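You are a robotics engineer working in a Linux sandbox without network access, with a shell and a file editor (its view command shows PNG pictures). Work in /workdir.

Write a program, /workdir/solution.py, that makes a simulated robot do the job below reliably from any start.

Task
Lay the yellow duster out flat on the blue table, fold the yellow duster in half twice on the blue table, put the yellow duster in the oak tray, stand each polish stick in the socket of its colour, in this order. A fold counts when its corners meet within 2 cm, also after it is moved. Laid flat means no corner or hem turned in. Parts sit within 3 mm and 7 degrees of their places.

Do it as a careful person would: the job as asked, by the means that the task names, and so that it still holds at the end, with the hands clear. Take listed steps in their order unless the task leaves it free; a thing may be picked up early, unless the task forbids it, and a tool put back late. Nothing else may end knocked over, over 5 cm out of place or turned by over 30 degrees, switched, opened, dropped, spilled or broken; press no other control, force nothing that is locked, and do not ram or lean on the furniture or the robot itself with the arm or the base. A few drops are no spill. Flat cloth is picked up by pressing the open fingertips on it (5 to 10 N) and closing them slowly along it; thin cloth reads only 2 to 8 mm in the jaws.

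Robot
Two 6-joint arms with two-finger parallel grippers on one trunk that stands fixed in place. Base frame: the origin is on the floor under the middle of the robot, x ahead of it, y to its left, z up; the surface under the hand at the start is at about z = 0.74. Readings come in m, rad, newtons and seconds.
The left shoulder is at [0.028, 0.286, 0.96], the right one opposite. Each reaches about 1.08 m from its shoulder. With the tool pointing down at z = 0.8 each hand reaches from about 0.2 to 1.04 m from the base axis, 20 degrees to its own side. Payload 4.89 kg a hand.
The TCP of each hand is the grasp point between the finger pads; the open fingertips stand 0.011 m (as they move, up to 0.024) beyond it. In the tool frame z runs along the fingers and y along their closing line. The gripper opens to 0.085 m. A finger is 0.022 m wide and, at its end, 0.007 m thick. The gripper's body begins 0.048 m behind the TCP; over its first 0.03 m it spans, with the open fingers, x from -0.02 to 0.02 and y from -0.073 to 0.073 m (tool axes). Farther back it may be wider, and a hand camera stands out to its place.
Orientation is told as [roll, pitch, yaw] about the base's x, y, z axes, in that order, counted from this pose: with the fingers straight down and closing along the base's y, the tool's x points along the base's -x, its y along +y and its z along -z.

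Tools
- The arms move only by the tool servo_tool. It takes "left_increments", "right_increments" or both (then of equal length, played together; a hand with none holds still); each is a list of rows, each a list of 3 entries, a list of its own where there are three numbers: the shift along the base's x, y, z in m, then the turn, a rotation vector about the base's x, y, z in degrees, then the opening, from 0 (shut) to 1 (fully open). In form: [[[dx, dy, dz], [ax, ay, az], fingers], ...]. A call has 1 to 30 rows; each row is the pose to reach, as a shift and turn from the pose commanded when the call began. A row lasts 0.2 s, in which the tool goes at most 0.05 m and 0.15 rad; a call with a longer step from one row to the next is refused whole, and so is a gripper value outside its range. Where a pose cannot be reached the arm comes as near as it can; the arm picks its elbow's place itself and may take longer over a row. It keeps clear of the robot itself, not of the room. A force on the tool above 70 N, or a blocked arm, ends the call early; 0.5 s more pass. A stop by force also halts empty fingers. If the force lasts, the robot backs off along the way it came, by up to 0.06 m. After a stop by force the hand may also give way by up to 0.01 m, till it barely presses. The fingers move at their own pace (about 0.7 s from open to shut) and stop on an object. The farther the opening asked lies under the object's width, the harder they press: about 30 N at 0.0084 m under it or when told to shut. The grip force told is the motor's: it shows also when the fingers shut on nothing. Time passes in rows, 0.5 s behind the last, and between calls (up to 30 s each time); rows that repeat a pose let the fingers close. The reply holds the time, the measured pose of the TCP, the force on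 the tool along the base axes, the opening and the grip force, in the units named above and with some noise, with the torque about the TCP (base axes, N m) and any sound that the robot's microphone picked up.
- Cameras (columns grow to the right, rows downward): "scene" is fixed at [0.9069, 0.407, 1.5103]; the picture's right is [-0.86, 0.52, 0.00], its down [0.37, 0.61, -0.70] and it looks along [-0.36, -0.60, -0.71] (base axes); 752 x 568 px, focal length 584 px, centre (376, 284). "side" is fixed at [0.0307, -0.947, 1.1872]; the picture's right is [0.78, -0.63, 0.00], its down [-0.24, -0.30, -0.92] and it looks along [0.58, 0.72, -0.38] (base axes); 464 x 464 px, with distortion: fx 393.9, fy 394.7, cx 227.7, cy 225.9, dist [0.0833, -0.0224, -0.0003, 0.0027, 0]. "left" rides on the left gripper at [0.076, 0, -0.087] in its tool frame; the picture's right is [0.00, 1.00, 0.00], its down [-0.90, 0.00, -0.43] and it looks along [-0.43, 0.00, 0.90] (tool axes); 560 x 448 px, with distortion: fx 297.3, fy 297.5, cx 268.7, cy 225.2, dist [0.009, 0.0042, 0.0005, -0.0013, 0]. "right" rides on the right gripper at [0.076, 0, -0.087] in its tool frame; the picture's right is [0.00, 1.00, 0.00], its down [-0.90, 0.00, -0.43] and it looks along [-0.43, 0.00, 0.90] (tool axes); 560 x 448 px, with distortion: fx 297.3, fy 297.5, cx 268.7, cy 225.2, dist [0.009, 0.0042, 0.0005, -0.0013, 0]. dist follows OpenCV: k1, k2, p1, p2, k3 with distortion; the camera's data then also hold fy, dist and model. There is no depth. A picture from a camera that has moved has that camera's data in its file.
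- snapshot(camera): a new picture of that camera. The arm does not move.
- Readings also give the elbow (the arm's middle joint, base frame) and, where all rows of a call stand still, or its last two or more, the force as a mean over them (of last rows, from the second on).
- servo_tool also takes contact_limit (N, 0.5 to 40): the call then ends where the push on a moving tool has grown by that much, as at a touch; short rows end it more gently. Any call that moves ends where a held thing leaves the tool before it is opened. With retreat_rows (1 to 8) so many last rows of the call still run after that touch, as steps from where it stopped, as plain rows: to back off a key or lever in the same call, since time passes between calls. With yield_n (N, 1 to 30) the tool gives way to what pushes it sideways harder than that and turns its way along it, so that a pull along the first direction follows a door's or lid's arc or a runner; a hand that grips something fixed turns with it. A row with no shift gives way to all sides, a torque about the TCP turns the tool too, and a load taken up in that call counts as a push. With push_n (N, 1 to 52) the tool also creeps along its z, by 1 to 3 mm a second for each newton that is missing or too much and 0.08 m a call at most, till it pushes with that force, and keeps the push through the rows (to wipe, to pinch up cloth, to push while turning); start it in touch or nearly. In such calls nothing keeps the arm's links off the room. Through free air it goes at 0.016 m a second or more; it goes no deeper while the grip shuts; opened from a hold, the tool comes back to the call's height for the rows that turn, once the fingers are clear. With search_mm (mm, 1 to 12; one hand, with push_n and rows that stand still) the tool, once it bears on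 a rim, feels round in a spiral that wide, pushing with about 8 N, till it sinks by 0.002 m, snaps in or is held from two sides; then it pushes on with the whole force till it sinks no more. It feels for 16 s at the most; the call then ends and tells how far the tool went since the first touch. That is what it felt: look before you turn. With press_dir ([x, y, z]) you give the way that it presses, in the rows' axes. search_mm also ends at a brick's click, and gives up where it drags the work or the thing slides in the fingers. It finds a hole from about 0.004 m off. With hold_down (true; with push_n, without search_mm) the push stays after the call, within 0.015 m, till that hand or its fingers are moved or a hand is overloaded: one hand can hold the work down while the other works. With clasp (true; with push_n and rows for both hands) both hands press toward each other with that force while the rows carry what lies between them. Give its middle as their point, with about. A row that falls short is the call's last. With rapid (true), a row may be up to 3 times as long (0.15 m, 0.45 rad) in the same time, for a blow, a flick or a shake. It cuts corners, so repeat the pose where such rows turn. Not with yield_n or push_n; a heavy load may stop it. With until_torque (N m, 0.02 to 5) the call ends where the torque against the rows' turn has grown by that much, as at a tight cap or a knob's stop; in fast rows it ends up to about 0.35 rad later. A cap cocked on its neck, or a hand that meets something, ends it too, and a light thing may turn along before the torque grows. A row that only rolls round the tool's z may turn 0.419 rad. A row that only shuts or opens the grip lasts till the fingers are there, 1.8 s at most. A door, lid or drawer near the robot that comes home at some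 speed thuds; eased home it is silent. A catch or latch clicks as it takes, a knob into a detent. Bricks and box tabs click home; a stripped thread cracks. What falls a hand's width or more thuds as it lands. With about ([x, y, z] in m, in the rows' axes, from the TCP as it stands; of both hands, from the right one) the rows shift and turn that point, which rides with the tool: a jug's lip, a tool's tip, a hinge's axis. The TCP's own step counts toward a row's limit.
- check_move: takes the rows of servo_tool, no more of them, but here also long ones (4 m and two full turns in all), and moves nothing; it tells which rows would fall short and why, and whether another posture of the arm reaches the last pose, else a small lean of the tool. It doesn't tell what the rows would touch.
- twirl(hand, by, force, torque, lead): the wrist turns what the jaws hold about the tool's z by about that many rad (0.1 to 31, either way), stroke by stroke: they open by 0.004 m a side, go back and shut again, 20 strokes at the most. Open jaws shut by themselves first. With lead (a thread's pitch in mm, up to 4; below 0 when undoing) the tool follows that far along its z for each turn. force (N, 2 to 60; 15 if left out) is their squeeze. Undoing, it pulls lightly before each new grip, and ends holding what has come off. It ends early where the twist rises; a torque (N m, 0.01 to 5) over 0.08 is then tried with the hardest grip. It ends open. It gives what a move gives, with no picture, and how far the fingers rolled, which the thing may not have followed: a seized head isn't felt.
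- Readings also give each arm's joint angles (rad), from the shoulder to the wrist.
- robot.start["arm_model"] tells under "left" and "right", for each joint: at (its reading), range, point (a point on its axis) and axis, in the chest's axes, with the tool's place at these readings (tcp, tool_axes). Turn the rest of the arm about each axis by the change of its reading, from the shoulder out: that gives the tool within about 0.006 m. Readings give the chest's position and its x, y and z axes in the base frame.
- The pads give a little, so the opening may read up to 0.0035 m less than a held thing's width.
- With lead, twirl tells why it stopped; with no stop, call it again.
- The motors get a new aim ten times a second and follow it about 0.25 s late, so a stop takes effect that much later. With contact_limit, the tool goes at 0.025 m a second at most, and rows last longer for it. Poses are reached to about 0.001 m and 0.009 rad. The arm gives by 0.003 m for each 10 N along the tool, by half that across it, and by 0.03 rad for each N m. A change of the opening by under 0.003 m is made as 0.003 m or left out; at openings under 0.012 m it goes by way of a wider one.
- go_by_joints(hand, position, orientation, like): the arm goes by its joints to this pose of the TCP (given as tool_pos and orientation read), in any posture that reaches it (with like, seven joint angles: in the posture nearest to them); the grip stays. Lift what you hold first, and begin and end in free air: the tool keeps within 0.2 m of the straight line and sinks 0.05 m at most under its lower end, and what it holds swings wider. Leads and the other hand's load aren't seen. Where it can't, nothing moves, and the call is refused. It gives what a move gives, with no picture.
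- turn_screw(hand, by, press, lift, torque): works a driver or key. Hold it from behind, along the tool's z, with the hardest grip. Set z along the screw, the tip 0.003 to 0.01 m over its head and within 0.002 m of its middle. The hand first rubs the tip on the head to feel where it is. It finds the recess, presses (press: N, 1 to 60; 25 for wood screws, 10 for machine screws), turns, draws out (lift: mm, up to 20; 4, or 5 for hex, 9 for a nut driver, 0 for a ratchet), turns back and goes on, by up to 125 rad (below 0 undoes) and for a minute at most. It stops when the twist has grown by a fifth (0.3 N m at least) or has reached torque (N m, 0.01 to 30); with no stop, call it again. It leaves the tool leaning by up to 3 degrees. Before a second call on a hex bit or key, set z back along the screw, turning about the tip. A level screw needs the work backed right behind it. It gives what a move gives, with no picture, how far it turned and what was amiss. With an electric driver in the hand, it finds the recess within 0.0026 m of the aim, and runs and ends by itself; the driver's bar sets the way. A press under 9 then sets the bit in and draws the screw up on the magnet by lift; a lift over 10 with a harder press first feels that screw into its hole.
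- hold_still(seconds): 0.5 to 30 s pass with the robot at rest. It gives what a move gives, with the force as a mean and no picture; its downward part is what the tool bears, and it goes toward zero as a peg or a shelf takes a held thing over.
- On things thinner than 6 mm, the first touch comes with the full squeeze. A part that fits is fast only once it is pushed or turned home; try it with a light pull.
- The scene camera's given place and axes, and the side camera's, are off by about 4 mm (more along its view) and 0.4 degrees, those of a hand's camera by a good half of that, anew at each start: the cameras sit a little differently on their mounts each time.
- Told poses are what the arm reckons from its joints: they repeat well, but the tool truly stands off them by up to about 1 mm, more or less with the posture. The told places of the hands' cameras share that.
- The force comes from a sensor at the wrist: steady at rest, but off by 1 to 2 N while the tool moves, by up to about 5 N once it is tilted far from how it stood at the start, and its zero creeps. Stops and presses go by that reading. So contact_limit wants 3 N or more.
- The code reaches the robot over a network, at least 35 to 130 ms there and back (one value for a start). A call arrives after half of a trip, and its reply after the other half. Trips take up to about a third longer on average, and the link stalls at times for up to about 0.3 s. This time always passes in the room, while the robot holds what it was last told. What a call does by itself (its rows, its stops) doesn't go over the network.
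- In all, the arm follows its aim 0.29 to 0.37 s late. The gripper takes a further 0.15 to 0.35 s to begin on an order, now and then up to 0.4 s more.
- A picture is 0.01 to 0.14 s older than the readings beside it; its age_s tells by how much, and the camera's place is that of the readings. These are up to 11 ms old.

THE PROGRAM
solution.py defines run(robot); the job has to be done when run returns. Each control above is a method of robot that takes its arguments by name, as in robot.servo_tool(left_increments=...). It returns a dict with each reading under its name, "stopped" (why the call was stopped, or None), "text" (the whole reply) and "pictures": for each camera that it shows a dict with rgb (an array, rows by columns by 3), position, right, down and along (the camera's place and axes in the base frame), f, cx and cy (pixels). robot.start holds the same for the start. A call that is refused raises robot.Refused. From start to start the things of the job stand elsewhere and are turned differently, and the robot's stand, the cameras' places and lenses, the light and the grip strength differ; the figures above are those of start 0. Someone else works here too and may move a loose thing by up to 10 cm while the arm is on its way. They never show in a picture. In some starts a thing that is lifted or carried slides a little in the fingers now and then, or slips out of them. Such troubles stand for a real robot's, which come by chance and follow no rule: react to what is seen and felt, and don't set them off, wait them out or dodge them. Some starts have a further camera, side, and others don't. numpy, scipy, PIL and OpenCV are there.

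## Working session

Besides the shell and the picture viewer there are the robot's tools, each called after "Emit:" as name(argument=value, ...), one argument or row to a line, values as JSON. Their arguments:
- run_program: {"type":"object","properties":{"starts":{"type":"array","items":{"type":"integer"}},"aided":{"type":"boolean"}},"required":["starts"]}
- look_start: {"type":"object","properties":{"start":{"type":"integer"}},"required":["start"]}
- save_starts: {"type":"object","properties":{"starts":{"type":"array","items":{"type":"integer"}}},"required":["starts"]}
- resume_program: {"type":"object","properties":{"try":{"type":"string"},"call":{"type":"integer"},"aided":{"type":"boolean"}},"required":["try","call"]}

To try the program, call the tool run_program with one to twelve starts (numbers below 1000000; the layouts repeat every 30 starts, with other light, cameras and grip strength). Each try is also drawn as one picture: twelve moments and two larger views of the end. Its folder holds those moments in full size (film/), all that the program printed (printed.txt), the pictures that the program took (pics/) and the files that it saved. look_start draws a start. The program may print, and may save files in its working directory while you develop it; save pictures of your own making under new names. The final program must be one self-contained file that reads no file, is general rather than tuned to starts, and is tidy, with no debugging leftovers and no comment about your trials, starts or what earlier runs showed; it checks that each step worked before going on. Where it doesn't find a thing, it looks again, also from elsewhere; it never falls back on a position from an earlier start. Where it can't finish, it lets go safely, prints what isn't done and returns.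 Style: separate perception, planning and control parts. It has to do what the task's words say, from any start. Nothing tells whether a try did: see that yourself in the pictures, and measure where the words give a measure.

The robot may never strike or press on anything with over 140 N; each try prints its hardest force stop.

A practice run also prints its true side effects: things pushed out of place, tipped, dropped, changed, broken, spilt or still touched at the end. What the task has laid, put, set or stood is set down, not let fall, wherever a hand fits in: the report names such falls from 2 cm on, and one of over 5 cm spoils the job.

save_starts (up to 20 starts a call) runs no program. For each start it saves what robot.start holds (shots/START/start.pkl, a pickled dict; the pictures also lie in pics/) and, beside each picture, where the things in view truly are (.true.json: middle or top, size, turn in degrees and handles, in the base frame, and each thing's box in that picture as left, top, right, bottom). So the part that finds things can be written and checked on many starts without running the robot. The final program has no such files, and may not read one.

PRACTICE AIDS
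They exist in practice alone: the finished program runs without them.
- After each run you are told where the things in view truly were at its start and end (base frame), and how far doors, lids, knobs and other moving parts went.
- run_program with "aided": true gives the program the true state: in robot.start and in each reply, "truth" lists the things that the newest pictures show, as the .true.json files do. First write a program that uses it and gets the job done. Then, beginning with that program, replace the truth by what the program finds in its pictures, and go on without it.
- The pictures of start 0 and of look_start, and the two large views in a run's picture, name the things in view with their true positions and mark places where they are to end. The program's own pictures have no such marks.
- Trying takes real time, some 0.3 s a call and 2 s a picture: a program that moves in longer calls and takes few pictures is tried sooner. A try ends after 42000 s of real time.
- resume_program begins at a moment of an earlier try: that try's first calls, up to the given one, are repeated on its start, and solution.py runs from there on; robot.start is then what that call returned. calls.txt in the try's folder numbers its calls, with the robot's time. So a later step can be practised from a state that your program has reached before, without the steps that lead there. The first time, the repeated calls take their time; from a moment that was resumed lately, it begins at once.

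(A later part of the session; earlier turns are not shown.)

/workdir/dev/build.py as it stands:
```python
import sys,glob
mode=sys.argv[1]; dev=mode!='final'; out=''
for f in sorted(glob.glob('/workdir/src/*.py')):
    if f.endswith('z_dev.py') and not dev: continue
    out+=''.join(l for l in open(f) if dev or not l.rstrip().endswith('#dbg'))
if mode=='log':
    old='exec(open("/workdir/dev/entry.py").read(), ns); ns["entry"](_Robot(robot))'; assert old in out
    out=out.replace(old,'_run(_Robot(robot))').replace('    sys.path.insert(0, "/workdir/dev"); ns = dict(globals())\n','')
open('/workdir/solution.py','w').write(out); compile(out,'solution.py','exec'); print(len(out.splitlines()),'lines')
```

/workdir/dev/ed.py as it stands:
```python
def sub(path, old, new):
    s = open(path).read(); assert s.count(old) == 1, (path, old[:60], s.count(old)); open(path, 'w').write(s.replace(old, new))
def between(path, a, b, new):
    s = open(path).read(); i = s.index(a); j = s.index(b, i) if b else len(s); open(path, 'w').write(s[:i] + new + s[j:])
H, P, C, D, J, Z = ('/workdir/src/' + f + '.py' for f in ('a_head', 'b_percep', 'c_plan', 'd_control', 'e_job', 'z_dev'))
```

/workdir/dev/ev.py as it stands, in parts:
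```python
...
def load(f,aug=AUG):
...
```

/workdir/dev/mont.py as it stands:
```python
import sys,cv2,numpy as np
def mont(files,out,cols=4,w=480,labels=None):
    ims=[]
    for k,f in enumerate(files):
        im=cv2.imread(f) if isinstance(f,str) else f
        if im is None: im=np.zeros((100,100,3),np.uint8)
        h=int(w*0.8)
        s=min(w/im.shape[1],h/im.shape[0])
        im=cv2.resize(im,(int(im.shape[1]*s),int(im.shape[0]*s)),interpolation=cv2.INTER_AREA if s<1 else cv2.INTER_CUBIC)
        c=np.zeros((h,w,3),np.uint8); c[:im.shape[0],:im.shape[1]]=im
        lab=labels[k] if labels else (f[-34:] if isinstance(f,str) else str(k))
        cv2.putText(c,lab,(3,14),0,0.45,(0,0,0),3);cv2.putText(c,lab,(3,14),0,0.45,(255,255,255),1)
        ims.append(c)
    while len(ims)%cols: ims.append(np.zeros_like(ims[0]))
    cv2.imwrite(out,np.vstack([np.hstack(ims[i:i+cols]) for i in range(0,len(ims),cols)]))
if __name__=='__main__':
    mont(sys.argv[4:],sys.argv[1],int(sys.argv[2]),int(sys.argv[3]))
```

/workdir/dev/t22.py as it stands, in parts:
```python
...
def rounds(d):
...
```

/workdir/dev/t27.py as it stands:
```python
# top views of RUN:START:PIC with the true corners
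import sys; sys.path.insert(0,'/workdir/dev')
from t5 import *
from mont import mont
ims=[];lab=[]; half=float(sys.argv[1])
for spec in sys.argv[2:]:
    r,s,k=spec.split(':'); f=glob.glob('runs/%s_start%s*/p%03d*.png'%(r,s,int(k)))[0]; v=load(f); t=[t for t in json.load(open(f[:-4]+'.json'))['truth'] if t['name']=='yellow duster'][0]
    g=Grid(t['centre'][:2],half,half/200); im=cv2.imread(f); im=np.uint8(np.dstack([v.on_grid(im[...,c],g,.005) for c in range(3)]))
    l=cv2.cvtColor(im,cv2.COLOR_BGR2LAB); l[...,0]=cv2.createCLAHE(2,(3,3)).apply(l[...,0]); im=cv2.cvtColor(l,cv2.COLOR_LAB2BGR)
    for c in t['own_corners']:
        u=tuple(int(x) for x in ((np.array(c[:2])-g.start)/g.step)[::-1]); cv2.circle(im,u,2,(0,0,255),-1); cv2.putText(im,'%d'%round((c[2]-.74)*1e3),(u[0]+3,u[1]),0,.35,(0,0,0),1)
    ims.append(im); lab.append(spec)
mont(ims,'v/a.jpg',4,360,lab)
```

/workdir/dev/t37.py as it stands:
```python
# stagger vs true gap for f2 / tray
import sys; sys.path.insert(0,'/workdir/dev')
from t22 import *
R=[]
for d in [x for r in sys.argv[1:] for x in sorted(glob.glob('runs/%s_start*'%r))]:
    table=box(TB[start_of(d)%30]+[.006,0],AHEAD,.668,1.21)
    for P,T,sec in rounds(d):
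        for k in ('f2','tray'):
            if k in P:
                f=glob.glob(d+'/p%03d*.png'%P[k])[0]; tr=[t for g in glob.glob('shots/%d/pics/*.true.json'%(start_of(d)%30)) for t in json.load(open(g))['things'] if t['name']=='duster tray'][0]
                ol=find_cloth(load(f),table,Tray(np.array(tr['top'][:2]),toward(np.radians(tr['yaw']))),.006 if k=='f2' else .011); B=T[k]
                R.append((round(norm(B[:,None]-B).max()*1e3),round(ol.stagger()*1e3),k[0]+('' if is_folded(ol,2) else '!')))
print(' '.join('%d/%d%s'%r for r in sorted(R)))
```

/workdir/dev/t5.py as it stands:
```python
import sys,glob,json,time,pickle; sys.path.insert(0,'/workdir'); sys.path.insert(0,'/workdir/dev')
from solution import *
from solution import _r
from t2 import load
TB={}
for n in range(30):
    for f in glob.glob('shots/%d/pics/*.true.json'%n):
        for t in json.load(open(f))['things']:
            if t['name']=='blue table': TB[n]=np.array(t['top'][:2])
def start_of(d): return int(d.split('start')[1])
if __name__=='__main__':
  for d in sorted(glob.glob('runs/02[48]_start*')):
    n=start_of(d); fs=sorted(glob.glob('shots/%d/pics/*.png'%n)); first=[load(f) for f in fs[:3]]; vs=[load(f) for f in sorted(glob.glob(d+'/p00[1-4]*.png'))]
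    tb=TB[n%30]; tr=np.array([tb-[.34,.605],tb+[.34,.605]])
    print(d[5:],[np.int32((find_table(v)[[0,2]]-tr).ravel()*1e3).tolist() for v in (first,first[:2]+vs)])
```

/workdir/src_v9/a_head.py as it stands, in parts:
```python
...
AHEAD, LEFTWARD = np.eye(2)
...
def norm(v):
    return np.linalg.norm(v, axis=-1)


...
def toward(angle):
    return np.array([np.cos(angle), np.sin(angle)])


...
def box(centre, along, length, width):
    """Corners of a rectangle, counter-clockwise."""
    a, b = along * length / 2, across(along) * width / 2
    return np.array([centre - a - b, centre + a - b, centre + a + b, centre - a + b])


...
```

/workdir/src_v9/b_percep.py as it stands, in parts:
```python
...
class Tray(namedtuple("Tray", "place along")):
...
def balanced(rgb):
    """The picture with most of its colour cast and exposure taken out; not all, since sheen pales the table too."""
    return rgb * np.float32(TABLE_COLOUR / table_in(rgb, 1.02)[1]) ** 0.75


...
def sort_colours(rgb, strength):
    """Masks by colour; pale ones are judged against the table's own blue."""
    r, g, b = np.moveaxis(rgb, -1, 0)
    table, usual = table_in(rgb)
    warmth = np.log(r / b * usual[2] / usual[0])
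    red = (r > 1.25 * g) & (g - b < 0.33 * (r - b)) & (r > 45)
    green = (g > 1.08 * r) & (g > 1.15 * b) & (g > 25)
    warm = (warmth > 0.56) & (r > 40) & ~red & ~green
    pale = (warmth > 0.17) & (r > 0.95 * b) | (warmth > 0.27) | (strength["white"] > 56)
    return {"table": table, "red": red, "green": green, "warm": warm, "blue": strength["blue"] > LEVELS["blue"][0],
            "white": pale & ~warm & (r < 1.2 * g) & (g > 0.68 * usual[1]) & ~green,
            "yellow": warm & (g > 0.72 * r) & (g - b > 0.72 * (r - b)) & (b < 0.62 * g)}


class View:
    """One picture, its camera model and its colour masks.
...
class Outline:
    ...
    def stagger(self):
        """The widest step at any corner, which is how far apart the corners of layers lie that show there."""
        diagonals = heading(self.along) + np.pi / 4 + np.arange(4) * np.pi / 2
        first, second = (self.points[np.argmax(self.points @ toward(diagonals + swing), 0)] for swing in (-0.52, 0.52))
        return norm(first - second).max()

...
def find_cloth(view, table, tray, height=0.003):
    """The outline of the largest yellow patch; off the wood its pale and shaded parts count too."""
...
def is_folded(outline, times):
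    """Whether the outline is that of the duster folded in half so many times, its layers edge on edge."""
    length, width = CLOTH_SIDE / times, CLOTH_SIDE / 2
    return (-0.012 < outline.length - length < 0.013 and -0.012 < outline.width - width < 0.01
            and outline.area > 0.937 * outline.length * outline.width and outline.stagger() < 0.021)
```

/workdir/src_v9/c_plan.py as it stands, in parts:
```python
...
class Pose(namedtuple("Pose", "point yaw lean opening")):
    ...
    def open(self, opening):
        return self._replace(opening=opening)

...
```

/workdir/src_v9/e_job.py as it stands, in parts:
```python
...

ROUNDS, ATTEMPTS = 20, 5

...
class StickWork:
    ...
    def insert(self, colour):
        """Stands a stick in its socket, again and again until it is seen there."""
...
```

```bash
cd /workdir && for s in 279 275 280; do echo "== $s"; grep -B6 -h "AGAIN" $(find runs/082_start$s -name log.txt) | grep -E "CLOTH|AGAIN|true open|curl" | cut -c1-200; done; python3 dev/build.py dev; python3 dev/t37.py 082 | tail -40
```

```text
== 279
[479.4| 910|201] CLOTH pic38 cover 0.19 rect 149 x 147 fill 0.76 whole 1 sides [142, 142, 141, 146] diag [201, 202] blunt [3, 0, 2, 2] ang [92, 96, 88, 87]
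[479.4| 910|201]    true open 0.27 top 21 gaps [4, 5, 1, 6, 5, 6] z [8, 6, 10, 9]
[479.4| 910|201] AGAIN
[904.4|1799|353] CLOTH pic58 cover 0.27 rect 162 x 151 fill 0.94 whole 1 sides [146, 146, 144, 145] diag [205, 207] blunt [0, 2, 3, 1] ang [137, 92, 95, 93]
[904.4|1799|353]    true open 0.28 top 20 gaps [13, 15, 5, 7, 17, 20] z [2, 1, 7, 1]
[904.4|1799|353] AGAIN
[1173.8|2247|454] CLOTH pic72 cover 0.26 rect 155 x 153 fill 0.94 whole 1 sides [146, 146, 150, 144] diag [212, 203] blunt [2, 0, 2, 1] ang [86, 113, 86, 90]
[1173.8|2247|454]    true open 0.27 top 19 gaps [4, 19, 6, 16, 9, 18] z [4, 1, 1, 10]
[1173.8|2247|454] AGAIN
[1710.7|3252|649] CLOTH pic99 cover 0.19 rect 151 x 149 fill 0.72 whole 1 sides [140, 149, 106, 142] diag [198, 181] blunt [2, 2, 2, 2] ang [109, 120, 91, 90]
[1710.7|3252|649]    true open 0.27 top 22 gaps [10, 14, 10, 5, 3, 3] z [6, 10, 8, 7]
[1710.7|3253|649] AGAIN
== 275
[450.0| 862|186] CLOTH pic32 cover 0.25 rect 151 x 150 fill 0.94 whole 1 sides [143, 146, 130, 139] diag [189, 205] blunt [2, 2, 1, 2] ang [96, 87, 122, 91]
[450.0| 862|186]    true open 0.25 top 35 gaps [3, 4, 7, 1, 10, 11] z [2, 4, 5, 1]
[450.0| 862|186] AGAIN
[1505.8|3039|554] CLOTH pic78 cover 0.49 rect 299 x 151 fill 0.95 whole 1 sides [123, 291, 143, 294] diag [324, 319] blunt [2, 3, 2, 0] ang [93, 95, 90, 118]
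[1505.8|3039|554]    true open 0.51 top 19 gaps [14, 297, 292, 289, 284, 5] z [2, 14, 2, 1]
[1505.8|3039|554] AGAIN
== 280
[396.9| 765|160] CLOTH pic31 cover 1.01 rect 304 x 297 fill 0.97 whole 1 sides [283, 294, 290, 292] diag [410, 410] blunt [2, 2, 1, 1] ang [100, 91, 95, 94]
[396.9| 765|160]    true open 1.00 top 6 gaps [295, 412, 285, 293, 413, 295] z [2, 1, 2, 1]
[434.2| 842|173] CLOTH pic32 cover 0.51 rect 299 x 154 fill 0.95 whole 1 sides [144, 291, 137, 291] diag [323, 324] blunt [2, 2, 4, 2] ang [94, 99, 105, 89]
[434.2| 842|173]    true open 0.51 top 13 gaps [2, 293, 292, 294, 293, 3] z [1, 3, 3, 1]
[434.2| 842|173] AGAIN
2102 lines
6/10t! 7/8t 7/8t 8/10f 9/13t 10/8t 10/11t 10/12t 11/6f 11/8t 11/40f! 12/13t 13/12f 13/15f 14/6f 14/13f 14/14f 14/68t! 15/19t 16/8f 16/18t 16/21f 17/10f 17/11f 17/17f 18/10t 18/17f 18/18t 18/19f 20/22f! 21/21f!
```

```bash
cd /workdir && D=$(dirname $(find runs/082_start279 -name log.txt)); ls $D | grep -E "038|099" ; python3 - <<EOF
import cv2,glob,numpy as np
a=[cv2.imread(glob.glob("$D/p%03d_*.png"%n)[0]) for n in (38,99)]
cv2.imwrite('v/a.jpg',np.hstack(a))
EOF
```

```text
c038.jpg
c099.jpg
p038_right.json
p038_right.png
p099_right.json
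p099_right.png
```

View /workdir/v/a.jpg

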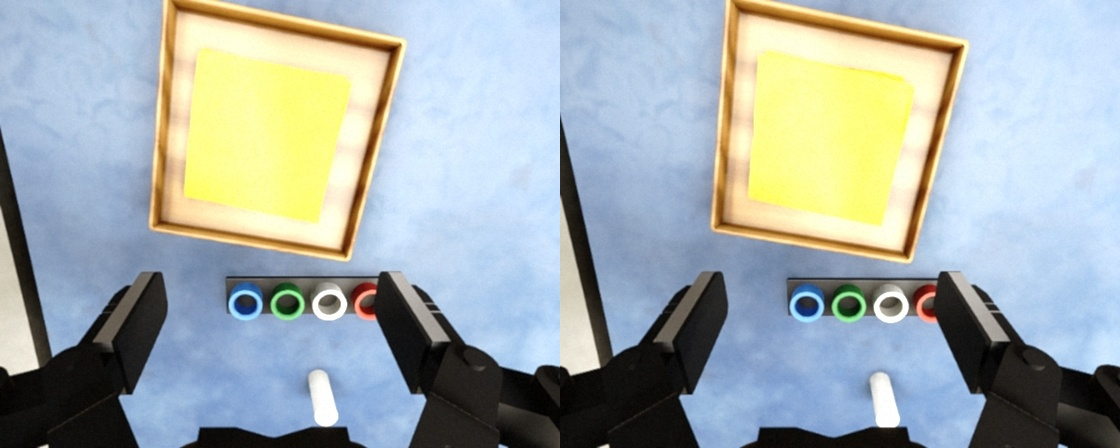

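```bash
cd /workdir && D=$(dirname $(find runs/082_start279 -name log.txt)); sed -n 1,40p dev/t37.py; cat > dev/t40.py <<EOF
import sys,cv2,glob,json,numpy as np
sys.path.insert(0,'/workdir'); import solution as S
out=[]
for n in (38,99):
    f=glob.glob("$D/p%03d_*.png"%n)[0]; p=json.load(open(f[:-3]+'json')); p['rgb']=cv2.imread(f)[...,::-1].copy()
    v=S.View(p,fingers=True); rgb=S.balanced(cv2.GaussianBlur(np.float32(p['rgb']),(0,0),.8)+4)
    print([ (tuple(p['rgb'][150,x].tolist()),tuple(np.int32(rgb[150,x]).tolist())) for x in range(165,360,22)])
    im=p['rgb'][...,::-1].copy(); im[v.masks['warm']]=(0,0,160); im[v.masks['yellow']]=(0,200,0); out.append(im)
cv2.imwrite('v/a.jpg',np.hstack(out))
EOF
python3 dev/t40.py
```

```text
# stagger vs true gap for f2 / tray
import sys; sys.path.insert(0,'/workdir/dev')
from t22 import *
R=[]
for d in [x for r in sys.argv[1:] for x in sorted(glob.glob('runs/%s_start*'%r))]:
    table=box(TB[start_of(d)%30]+[.006,0],AHEAD,.668,1.21)
    for P,T,sec in rounds(d):
        for k in ('f2','tray'):
            if k in P:
                f=glob.glob(d+'/p%03d*.png'%P[k])[0]; tr=[t for g in glob.glob('shots/%d/pics/*.true.json'%(start_of(d)%30)) for t in json.load(open(g))['things'] if t['name']=='duster tray'][0]
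                ol=find_cloth(load(f),table,Tray(np.array(tr['top'][:2]),toward(np.radians(tr['yaw']))),.006 if k=='f2' else .011); B=T[k]
                R.append((round(norm(B[:,None]-B).max()*1e3),round(ol.stagger()*1e3),k[0]+('' if is_folded(ol,2) else '!')))
print(' '.join('%d/%d%s'%r for r in sorted(R)))
[((184, 133, 63), (139, 99, 51)), ((255, 254, 166), (188, 182, 120)), ((255, 255, 140), (188, 185, 103)), ((254, 255, 148), (188, 185, 110)), ((251, 253, 158), (187, 185, 117)), ((255, 255, 153), (189, 185, 113)), ((255, 255, 120), (188, 185, 90)), ((255, 255, 134), (188, 185, 99)), ((254, 240, 214), (187, 173, 156))]
[((179, 121, 44), (133, 90, 35)), ((255, 242, 199), (188, 175, 145)), ((255, 255, 143), (188, 185, 105)), ((254, 255, 153), (188, 185, 113)), ((254, 253, 158), (188, 184, 117)), ((254, 255, 149), (188, 185, 110)), ((254, 254, 124), (188, 185, 92)), ((255, 255, 132), (188, 185, 97)), ((255, 240, 195), (187, 175, 141))]
```

View /workdir/v/a.jpg

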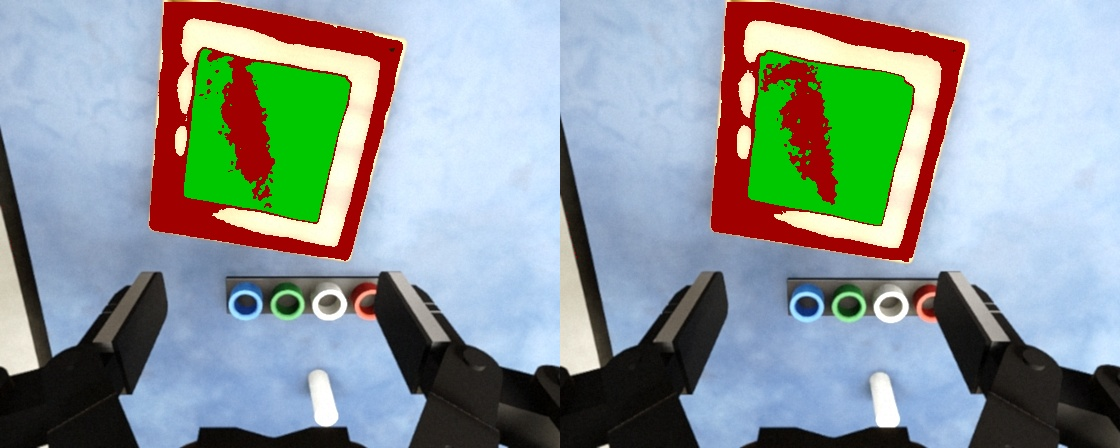

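```bash
cd /workdir && python3 dev/t27.py 0.17 082:275:32 082:275:78 082:280:32 082:279:58 082:279:72; cat dev/t22.py | head -40
```

```text
# offsets by layer. fold 1: top minus bottom corner (toward the crease, leftward) at left/right end. fold 2, tray: layers top..bottom
import sys,re; sys.path.insert(0,'/workdir/dev')
from t5 import *
o=lambda X:' '.join('%3d'%v for v in np.round(np.ravel(X)*1e3))
def rounds(d):
    def oc(n): return np.array([t for t in json.load(open(glob.glob(d+'/p%03d*.json'%n)[0]))['truth'] if t['name']=='yellow duster'][0]['own_corners'])
    for sec in open(d+'/log.txt').read().split('FLAT')[1:]:
        sec=re.split('AGAIN|TRAY',sec)[0]; P={}; want=None
        for l in sec.splitlines():
            if m:=re.search(r'CLOTH pic(\d+)',l):
                last=int(m[1])
                if want: P[want]=last; want=None
            elif '] LIFT' in l: P['flat']=last; want='f1'
            elif '] fold2' in l: P['strip']=last
            elif '] held' in l: want='f2'
            elif '] relaid' in l: want='re'
            elif '] laid' in l: want='tray'
        yield P,{k:oc(n) for k,n in P.items()},sec
def order(T):
    c=T['flat'].mean(0); near=np.argsort(T['flat'][:,0])[:2]; S=T['strip'][:,:2]
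    pair=lambda i:[j for j in np.argsort(norm(S-S[i])) if j!=i][0]
    a,b=sorted(near,key=lambda i:S[i]@toward(-.77)); return [a,pair(a),pair(b),b]
if __name__=='__main__':
  for d in [x for r in sys.argv[1:] for x in sorted(glob.glob('runs/%s_start*'%r))]:
    for P,T,sec in rounds(d):
        if 'strip' not in T or 'flat' not in T: continue
        L=order(T); S=T['strip'][:,:2]; f=unit(S[L[2]]-S[L[1]]); n=across(f); s=d.split('start')[1]+' f1 '+o([[(S[L[i]]-S[L[j]])@v for v in (n,-f)] for i,j in ((0,1),(3,2))])
        for k in ('f2','re','tray'):
            if k in T:
                B=T[k]; c=np.array([t for t in json.load(open(glob.glob(d+'/p%03d*.json'%P[k])[0]))['truth'] if t['name']=='yellow duster'][0]['centre'][:2])
                u=turned(unit(c-B.mean(0)[:2]),-np.pi/4); X=(B[L]-B[L[1:3]].mean(0))[:,:2]
                s+=' |%s x %s y %s z%2d g%2d'%(k[0],o(X@u),o(X@across(u)),np.ptp(B[:,2])*1e3,norm(B[:,None]-B).max()*1e3)
        print(s)
```

View /workdir/v/a.jpg

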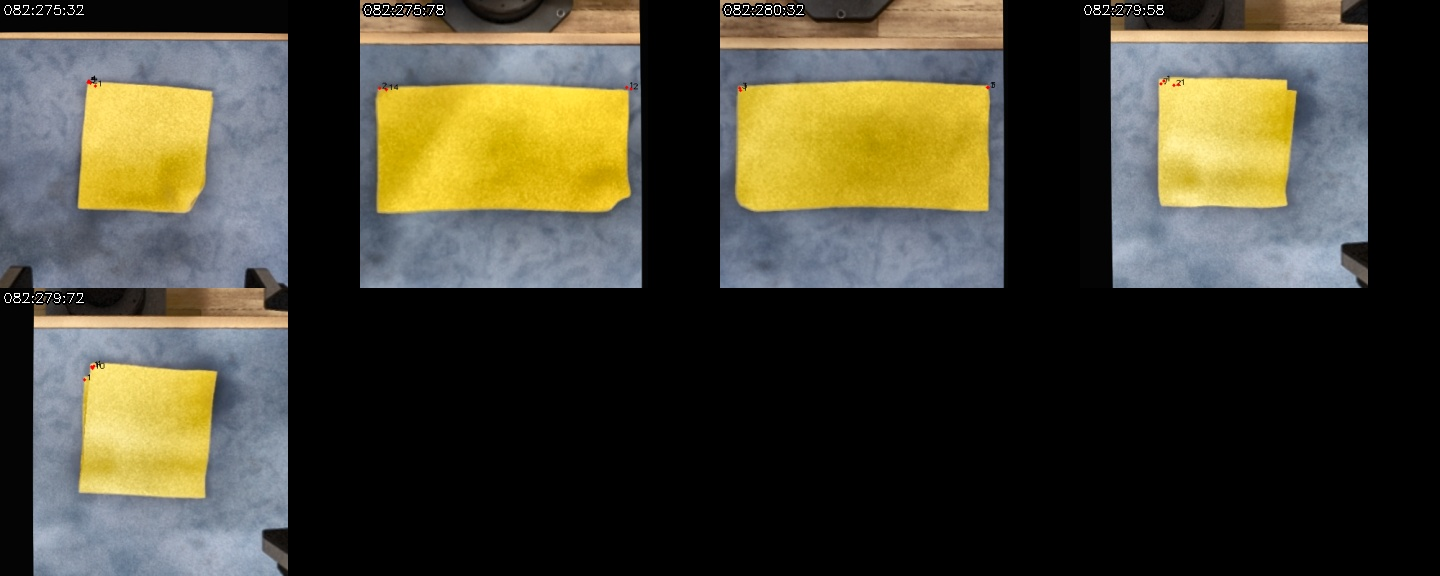

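```bash
cd /workdir && cat > dev/t41.py <<'EOF'
# is_folded in the tray under exposure and cast changes
import sys; sys.path.insert(0,'/workdir/dev')
from t22 import *
from multiprocessing import Pool
AUGS=[(1,1,1),(1.25,1.25,1.25),(.7,.7,.7),(1.08,1,.92),(.92,1,1.08),(1.15,1.22,1.3)]
def job(d):
    out=[]
    table=box(TB[start_of(d)%30]+[.006,0],AHEAD,.668,1.21)
    for P,T,sec in rounds(d):
        if 'tray' in P:
            f=glob.glob(d+'/p%03d*.png'%P['tray'])[0]; tr=[t for g in glob.glob('shots/%d/pics/*.true.json'%(start_of(d)%30)) for t in json.load(open(g))['things'] if t['name']=='duster tray'][0]
            B=T['tray']; row=[]
            for a in AUGS:
                p=json.load(open(f[:-3]+'json')); p['rgb']=np.uint8(np.clip(cv2.imread(f)[...,::-1]*np.array(a),0,255))
                ol=find_cloth(View(p,fingers=True),table,Tray(np.array(tr['top'][:2]),toward(np.radians(tr['yaw']))),.011)
                row.append((bool(ol and is_folded(ol,2)), ol and '%dx%d/%d'%(ol.length*1e3,ol.width*1e3,ol.stagger()*1e3)))
            out.append((d[5:],P['tray'],round(norm(B[:,None]-B).max()*1e3),row))
    return out
if __name__=='__main__':
    R=sum(Pool(4).map(job,[x for r in sys.argv[1:] for x in sorted(glob.glob('runs/%s_start*'%r))]),[])
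    print(len(R),'accepted per aug',np.sum([[a for a,_ in r[3]] for r in R],0))
    for r in R:
        if not all(a for a,_ in r[3]): print(*r[:3],*[(s or 'None')+('' if a else '!') for a,s in r[3]])
EOF
python3 dev/t41.py 074 081 082; python3 - <<'EOF'
import sys; sys.path.insert(0,'/workdir/dev')
from ed import *
sub(P,'''            "yellow": warm & (g > 0.72 * r) & (g - b > 0.72 * (r - b)) & (b < 0.62 * g)}''',
'''            "yellow": warm & (g > 0.72 * r) & (g - b > np.where(b < 0.62 * g, 0.72, 0.9) * (r - b))}''')
sub(J,'ROUNDS, ATTEMPTS = 20, 5','ROUNDS, ATTEMPTS = 20, 7')
EOF
python3 dev/build.py dev; python3 dev/t41.py 074 081 082
```

```text
38 accepted per aug [35 31 35 36 36 32]
074_start223 34 11 155x151/15 153x148/12! 155x151/15 156x151/15 155x151/18 153x148/12!
081_start241 34 20 153x152/21! 153x152/21! 153x152/21! 152x151/21! 154x152/20 153x151/21!
081_start244 37 15 152x148/17 148x147/136! 152x148/17 152x149/17 152x148/15 148x146/11!
081_start248 51 9 151x146/9 151x147/10! 151x146/9 151x147/10 151x146/10 151x146/9
082_start271 35 16 155x150/17 155x150/17 155x150/17 156x150/13! 156x150/17 156x150/17
082_start279 38 6 149x148/9! None! 149x147/7! 150x148/11 147x98/144! None!
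082_start279 99 14 151x149/68! None! 151x149/66! 153x150/19 150x149/72! None!
082_start279 129 10 150x148/11 147x74/105! 150x149/11 150x149/11 149x149/13 146x69/114!
2102 lines
38 accepted per aug [37 31 37 36 38 33]
074_start219 37 12 158x145/9 158x151/11! 158x145/10 158x146/11 158x147/13 158x148/14
074_start223 34 11 156x154/15 171x162/37! 156x154/15 156x153/15 156x154/15 166x156/50!
081_start241 34 20 153x152/21! 153x153/21! 153x152/21! 152x151/21! 154x152/20 153x151/21!
081_start244 37 15 152x148/17 162x161/27! 152x148/17 153x149/17 153x149/17 152x149/17
082_start271 35 16 155x150/17 155x150/17 155x150/17 156x150/13! 156x150/17 156x150/17
082_start279 38 6 151x150/9 144x69/20! 151x150/9 152x149/9 152x151/9 None!
082_start279 99 14 154x152/20 155x68/39! 154x152/20 155x151/17 155x152/17 None!
082_start279 129 10 150x149/11 149x149/13! 150x149/11 152x151/13 152x150/11 146x69/114!
```

```bash
cd /workdir && python3 - <<'EOF'
import sys; sys.path.insert(0,'/workdir/dev')
from ed import *
sub(P,'''            "yellow": warm & (g > 0.72 * r) & (g - b > np.where(b < 0.62 * g, 0.72, 0.9) * (r - b))}''',
'''            "yellow": warm & (g > 0.72 * r) & (g - b > np.where(b < 0.62 * g, 0.72, 0.9) * (r - b)) & (b < 0.69 * g)}''')
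EOF
python3 dev/build.py dev; python3 dev/t41.py 074 081 082; (time EVERY=3 python3 dev/ev.py shots) 2>&1 | tail -15
```

```text
2102 lines
38 accepted per aug [37 34 37 36 38 34]
081_start241 34 20 153x152/21! 153x153/21! 153x152/21! 152x151/21! 154x152/20 153x151/21!
082_start271 35 16 155x150/17 155x150/17 155x150/17 156x150/13! 156x150/17 156x150/17
082_start279 38 6 151x149/11 144x69/20! 150x149/11 151x149/9 151x148/9 None!
082_start279 99 14 153x151/17 155x68/39! 154x150/19 155x151/15 154x151/19 None!
082_start279 129 10 150x149/11 148x148/66! 150x149/11 151x151/13 151x149/13 146x69/114!
socket red {'ok': 2, 'FALSE': 1} fit [0.88 0.88 0.88] err [1.5 2.4]
socket white {'ok': 1} fit [0.95 0.95 0.95] err [1. 1.]
stand  {'ok': 4} fit [1. 1. 1.] err [2.8 3.7]
stick blue {'ok': 11} fit [0.92 0.92 0.94] err [2.5 4.2]
stick green {'ok': 13} fit [0.84 0.85 0.91] err [1.8 3.9]
stick red {'ok': 6} fit [0.94 0.94 0.95] err [3.2 4.4]
stick white {'ok': 5} fit [0.85 0.86 0.95] err [2.9 5.7]
tray  {'ok': 3} fit [1. 1. 1.] err [2.8 3. ]

real	0m15.188s
user	0m26.577s
sys	0m2.088s
```

```bash
cd /workdir && (EVERY=2 python3 dev/ev.py 082) 2>&1 | tail -22; python3 dev/t37.py 074 081 082 | tail -3
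```

```text
filled blue {'ok': 5} fit [0.92 0.93 0.94] err [2.2 2.7]
filled green {'ok': 6} fit [0.94 0.94 0.96] err [1.9 2.4]
filled red {'ok': 6} fit [0.93 0.93 0.94] err [1.9 2.6]
filled white {'ok': 6} fit [0.97 0.97 0.97] err [2.1 2.4]
socket blue {'ok': 43} fit [0.88 0.92 0.96] err [2.  4.2]
socket green {'ok': 47} fit [0.92 0.94 0.97] err [1.9 4.8]
socket red {'ok': 28} fit [0.82 0.93 0.96] err [2.  4.7]
socket white {'ok': 36} fit [0.9  0.9  0.95] err [2.2 4.1]
stand  {'ok': 18} fit [1. 1. 1.] err [2.1 3.5]
stick blue {'ok': 44, 'FALSE': 3} fit [0.89 0.92 0.96] err [2.4 5.8]
stick green {'ok': 51} fit [0.84 0.88 0.95] err [2.7 5. ]
stick red {'ok': 52} fit [0.88 0.9  0.94] err [2.9 4.8]
stick white {'ok': 39} fit [0.92 0.93 0.96] err [2.4 4.3]
tray  {'ok': 14} fit [1. 1. 1.] err [1.9 3.9]
6/6t 6/10t 6/11t 7/8t 7/8t 7/10t 8/8f 8/8t 8/9t 8/10f 8/10t 9/10t 9/11t 9/13t 10/6f 10/6f 10/8t 10/12t 10/12t 10/13t 10/15t 11/6f 11/8f 11/8t 11/9t 11/10f 11/12t 11/14t 11/15f 11/17t 11/40f! 12/6t 12/7f 12/8f 12/10t 12/12t 12/13t 12/13t 12/15f 12/15t 13/8f 13/9f 13/11f 13/12f 13/12t 13/13f 13/15f 14/6f 14/10f 14/13f 14/13f 14/13t 14/14f 14/17t 15/10f 15/17f 15/17f 15/17t 15/19t 16/8f 16/9f 16/10f 16/12f 16/13f 16/17f 16/18f 16/18t 16/21f 17/10f 17/11f 17/17f 18/10t 18/17f 18/18t 18/19f 20/13f 20/21t! 20/22f! 21/20f 21/21f! 21/23f! 23/27f! 30/13f! 30/34f! 35/10t
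```

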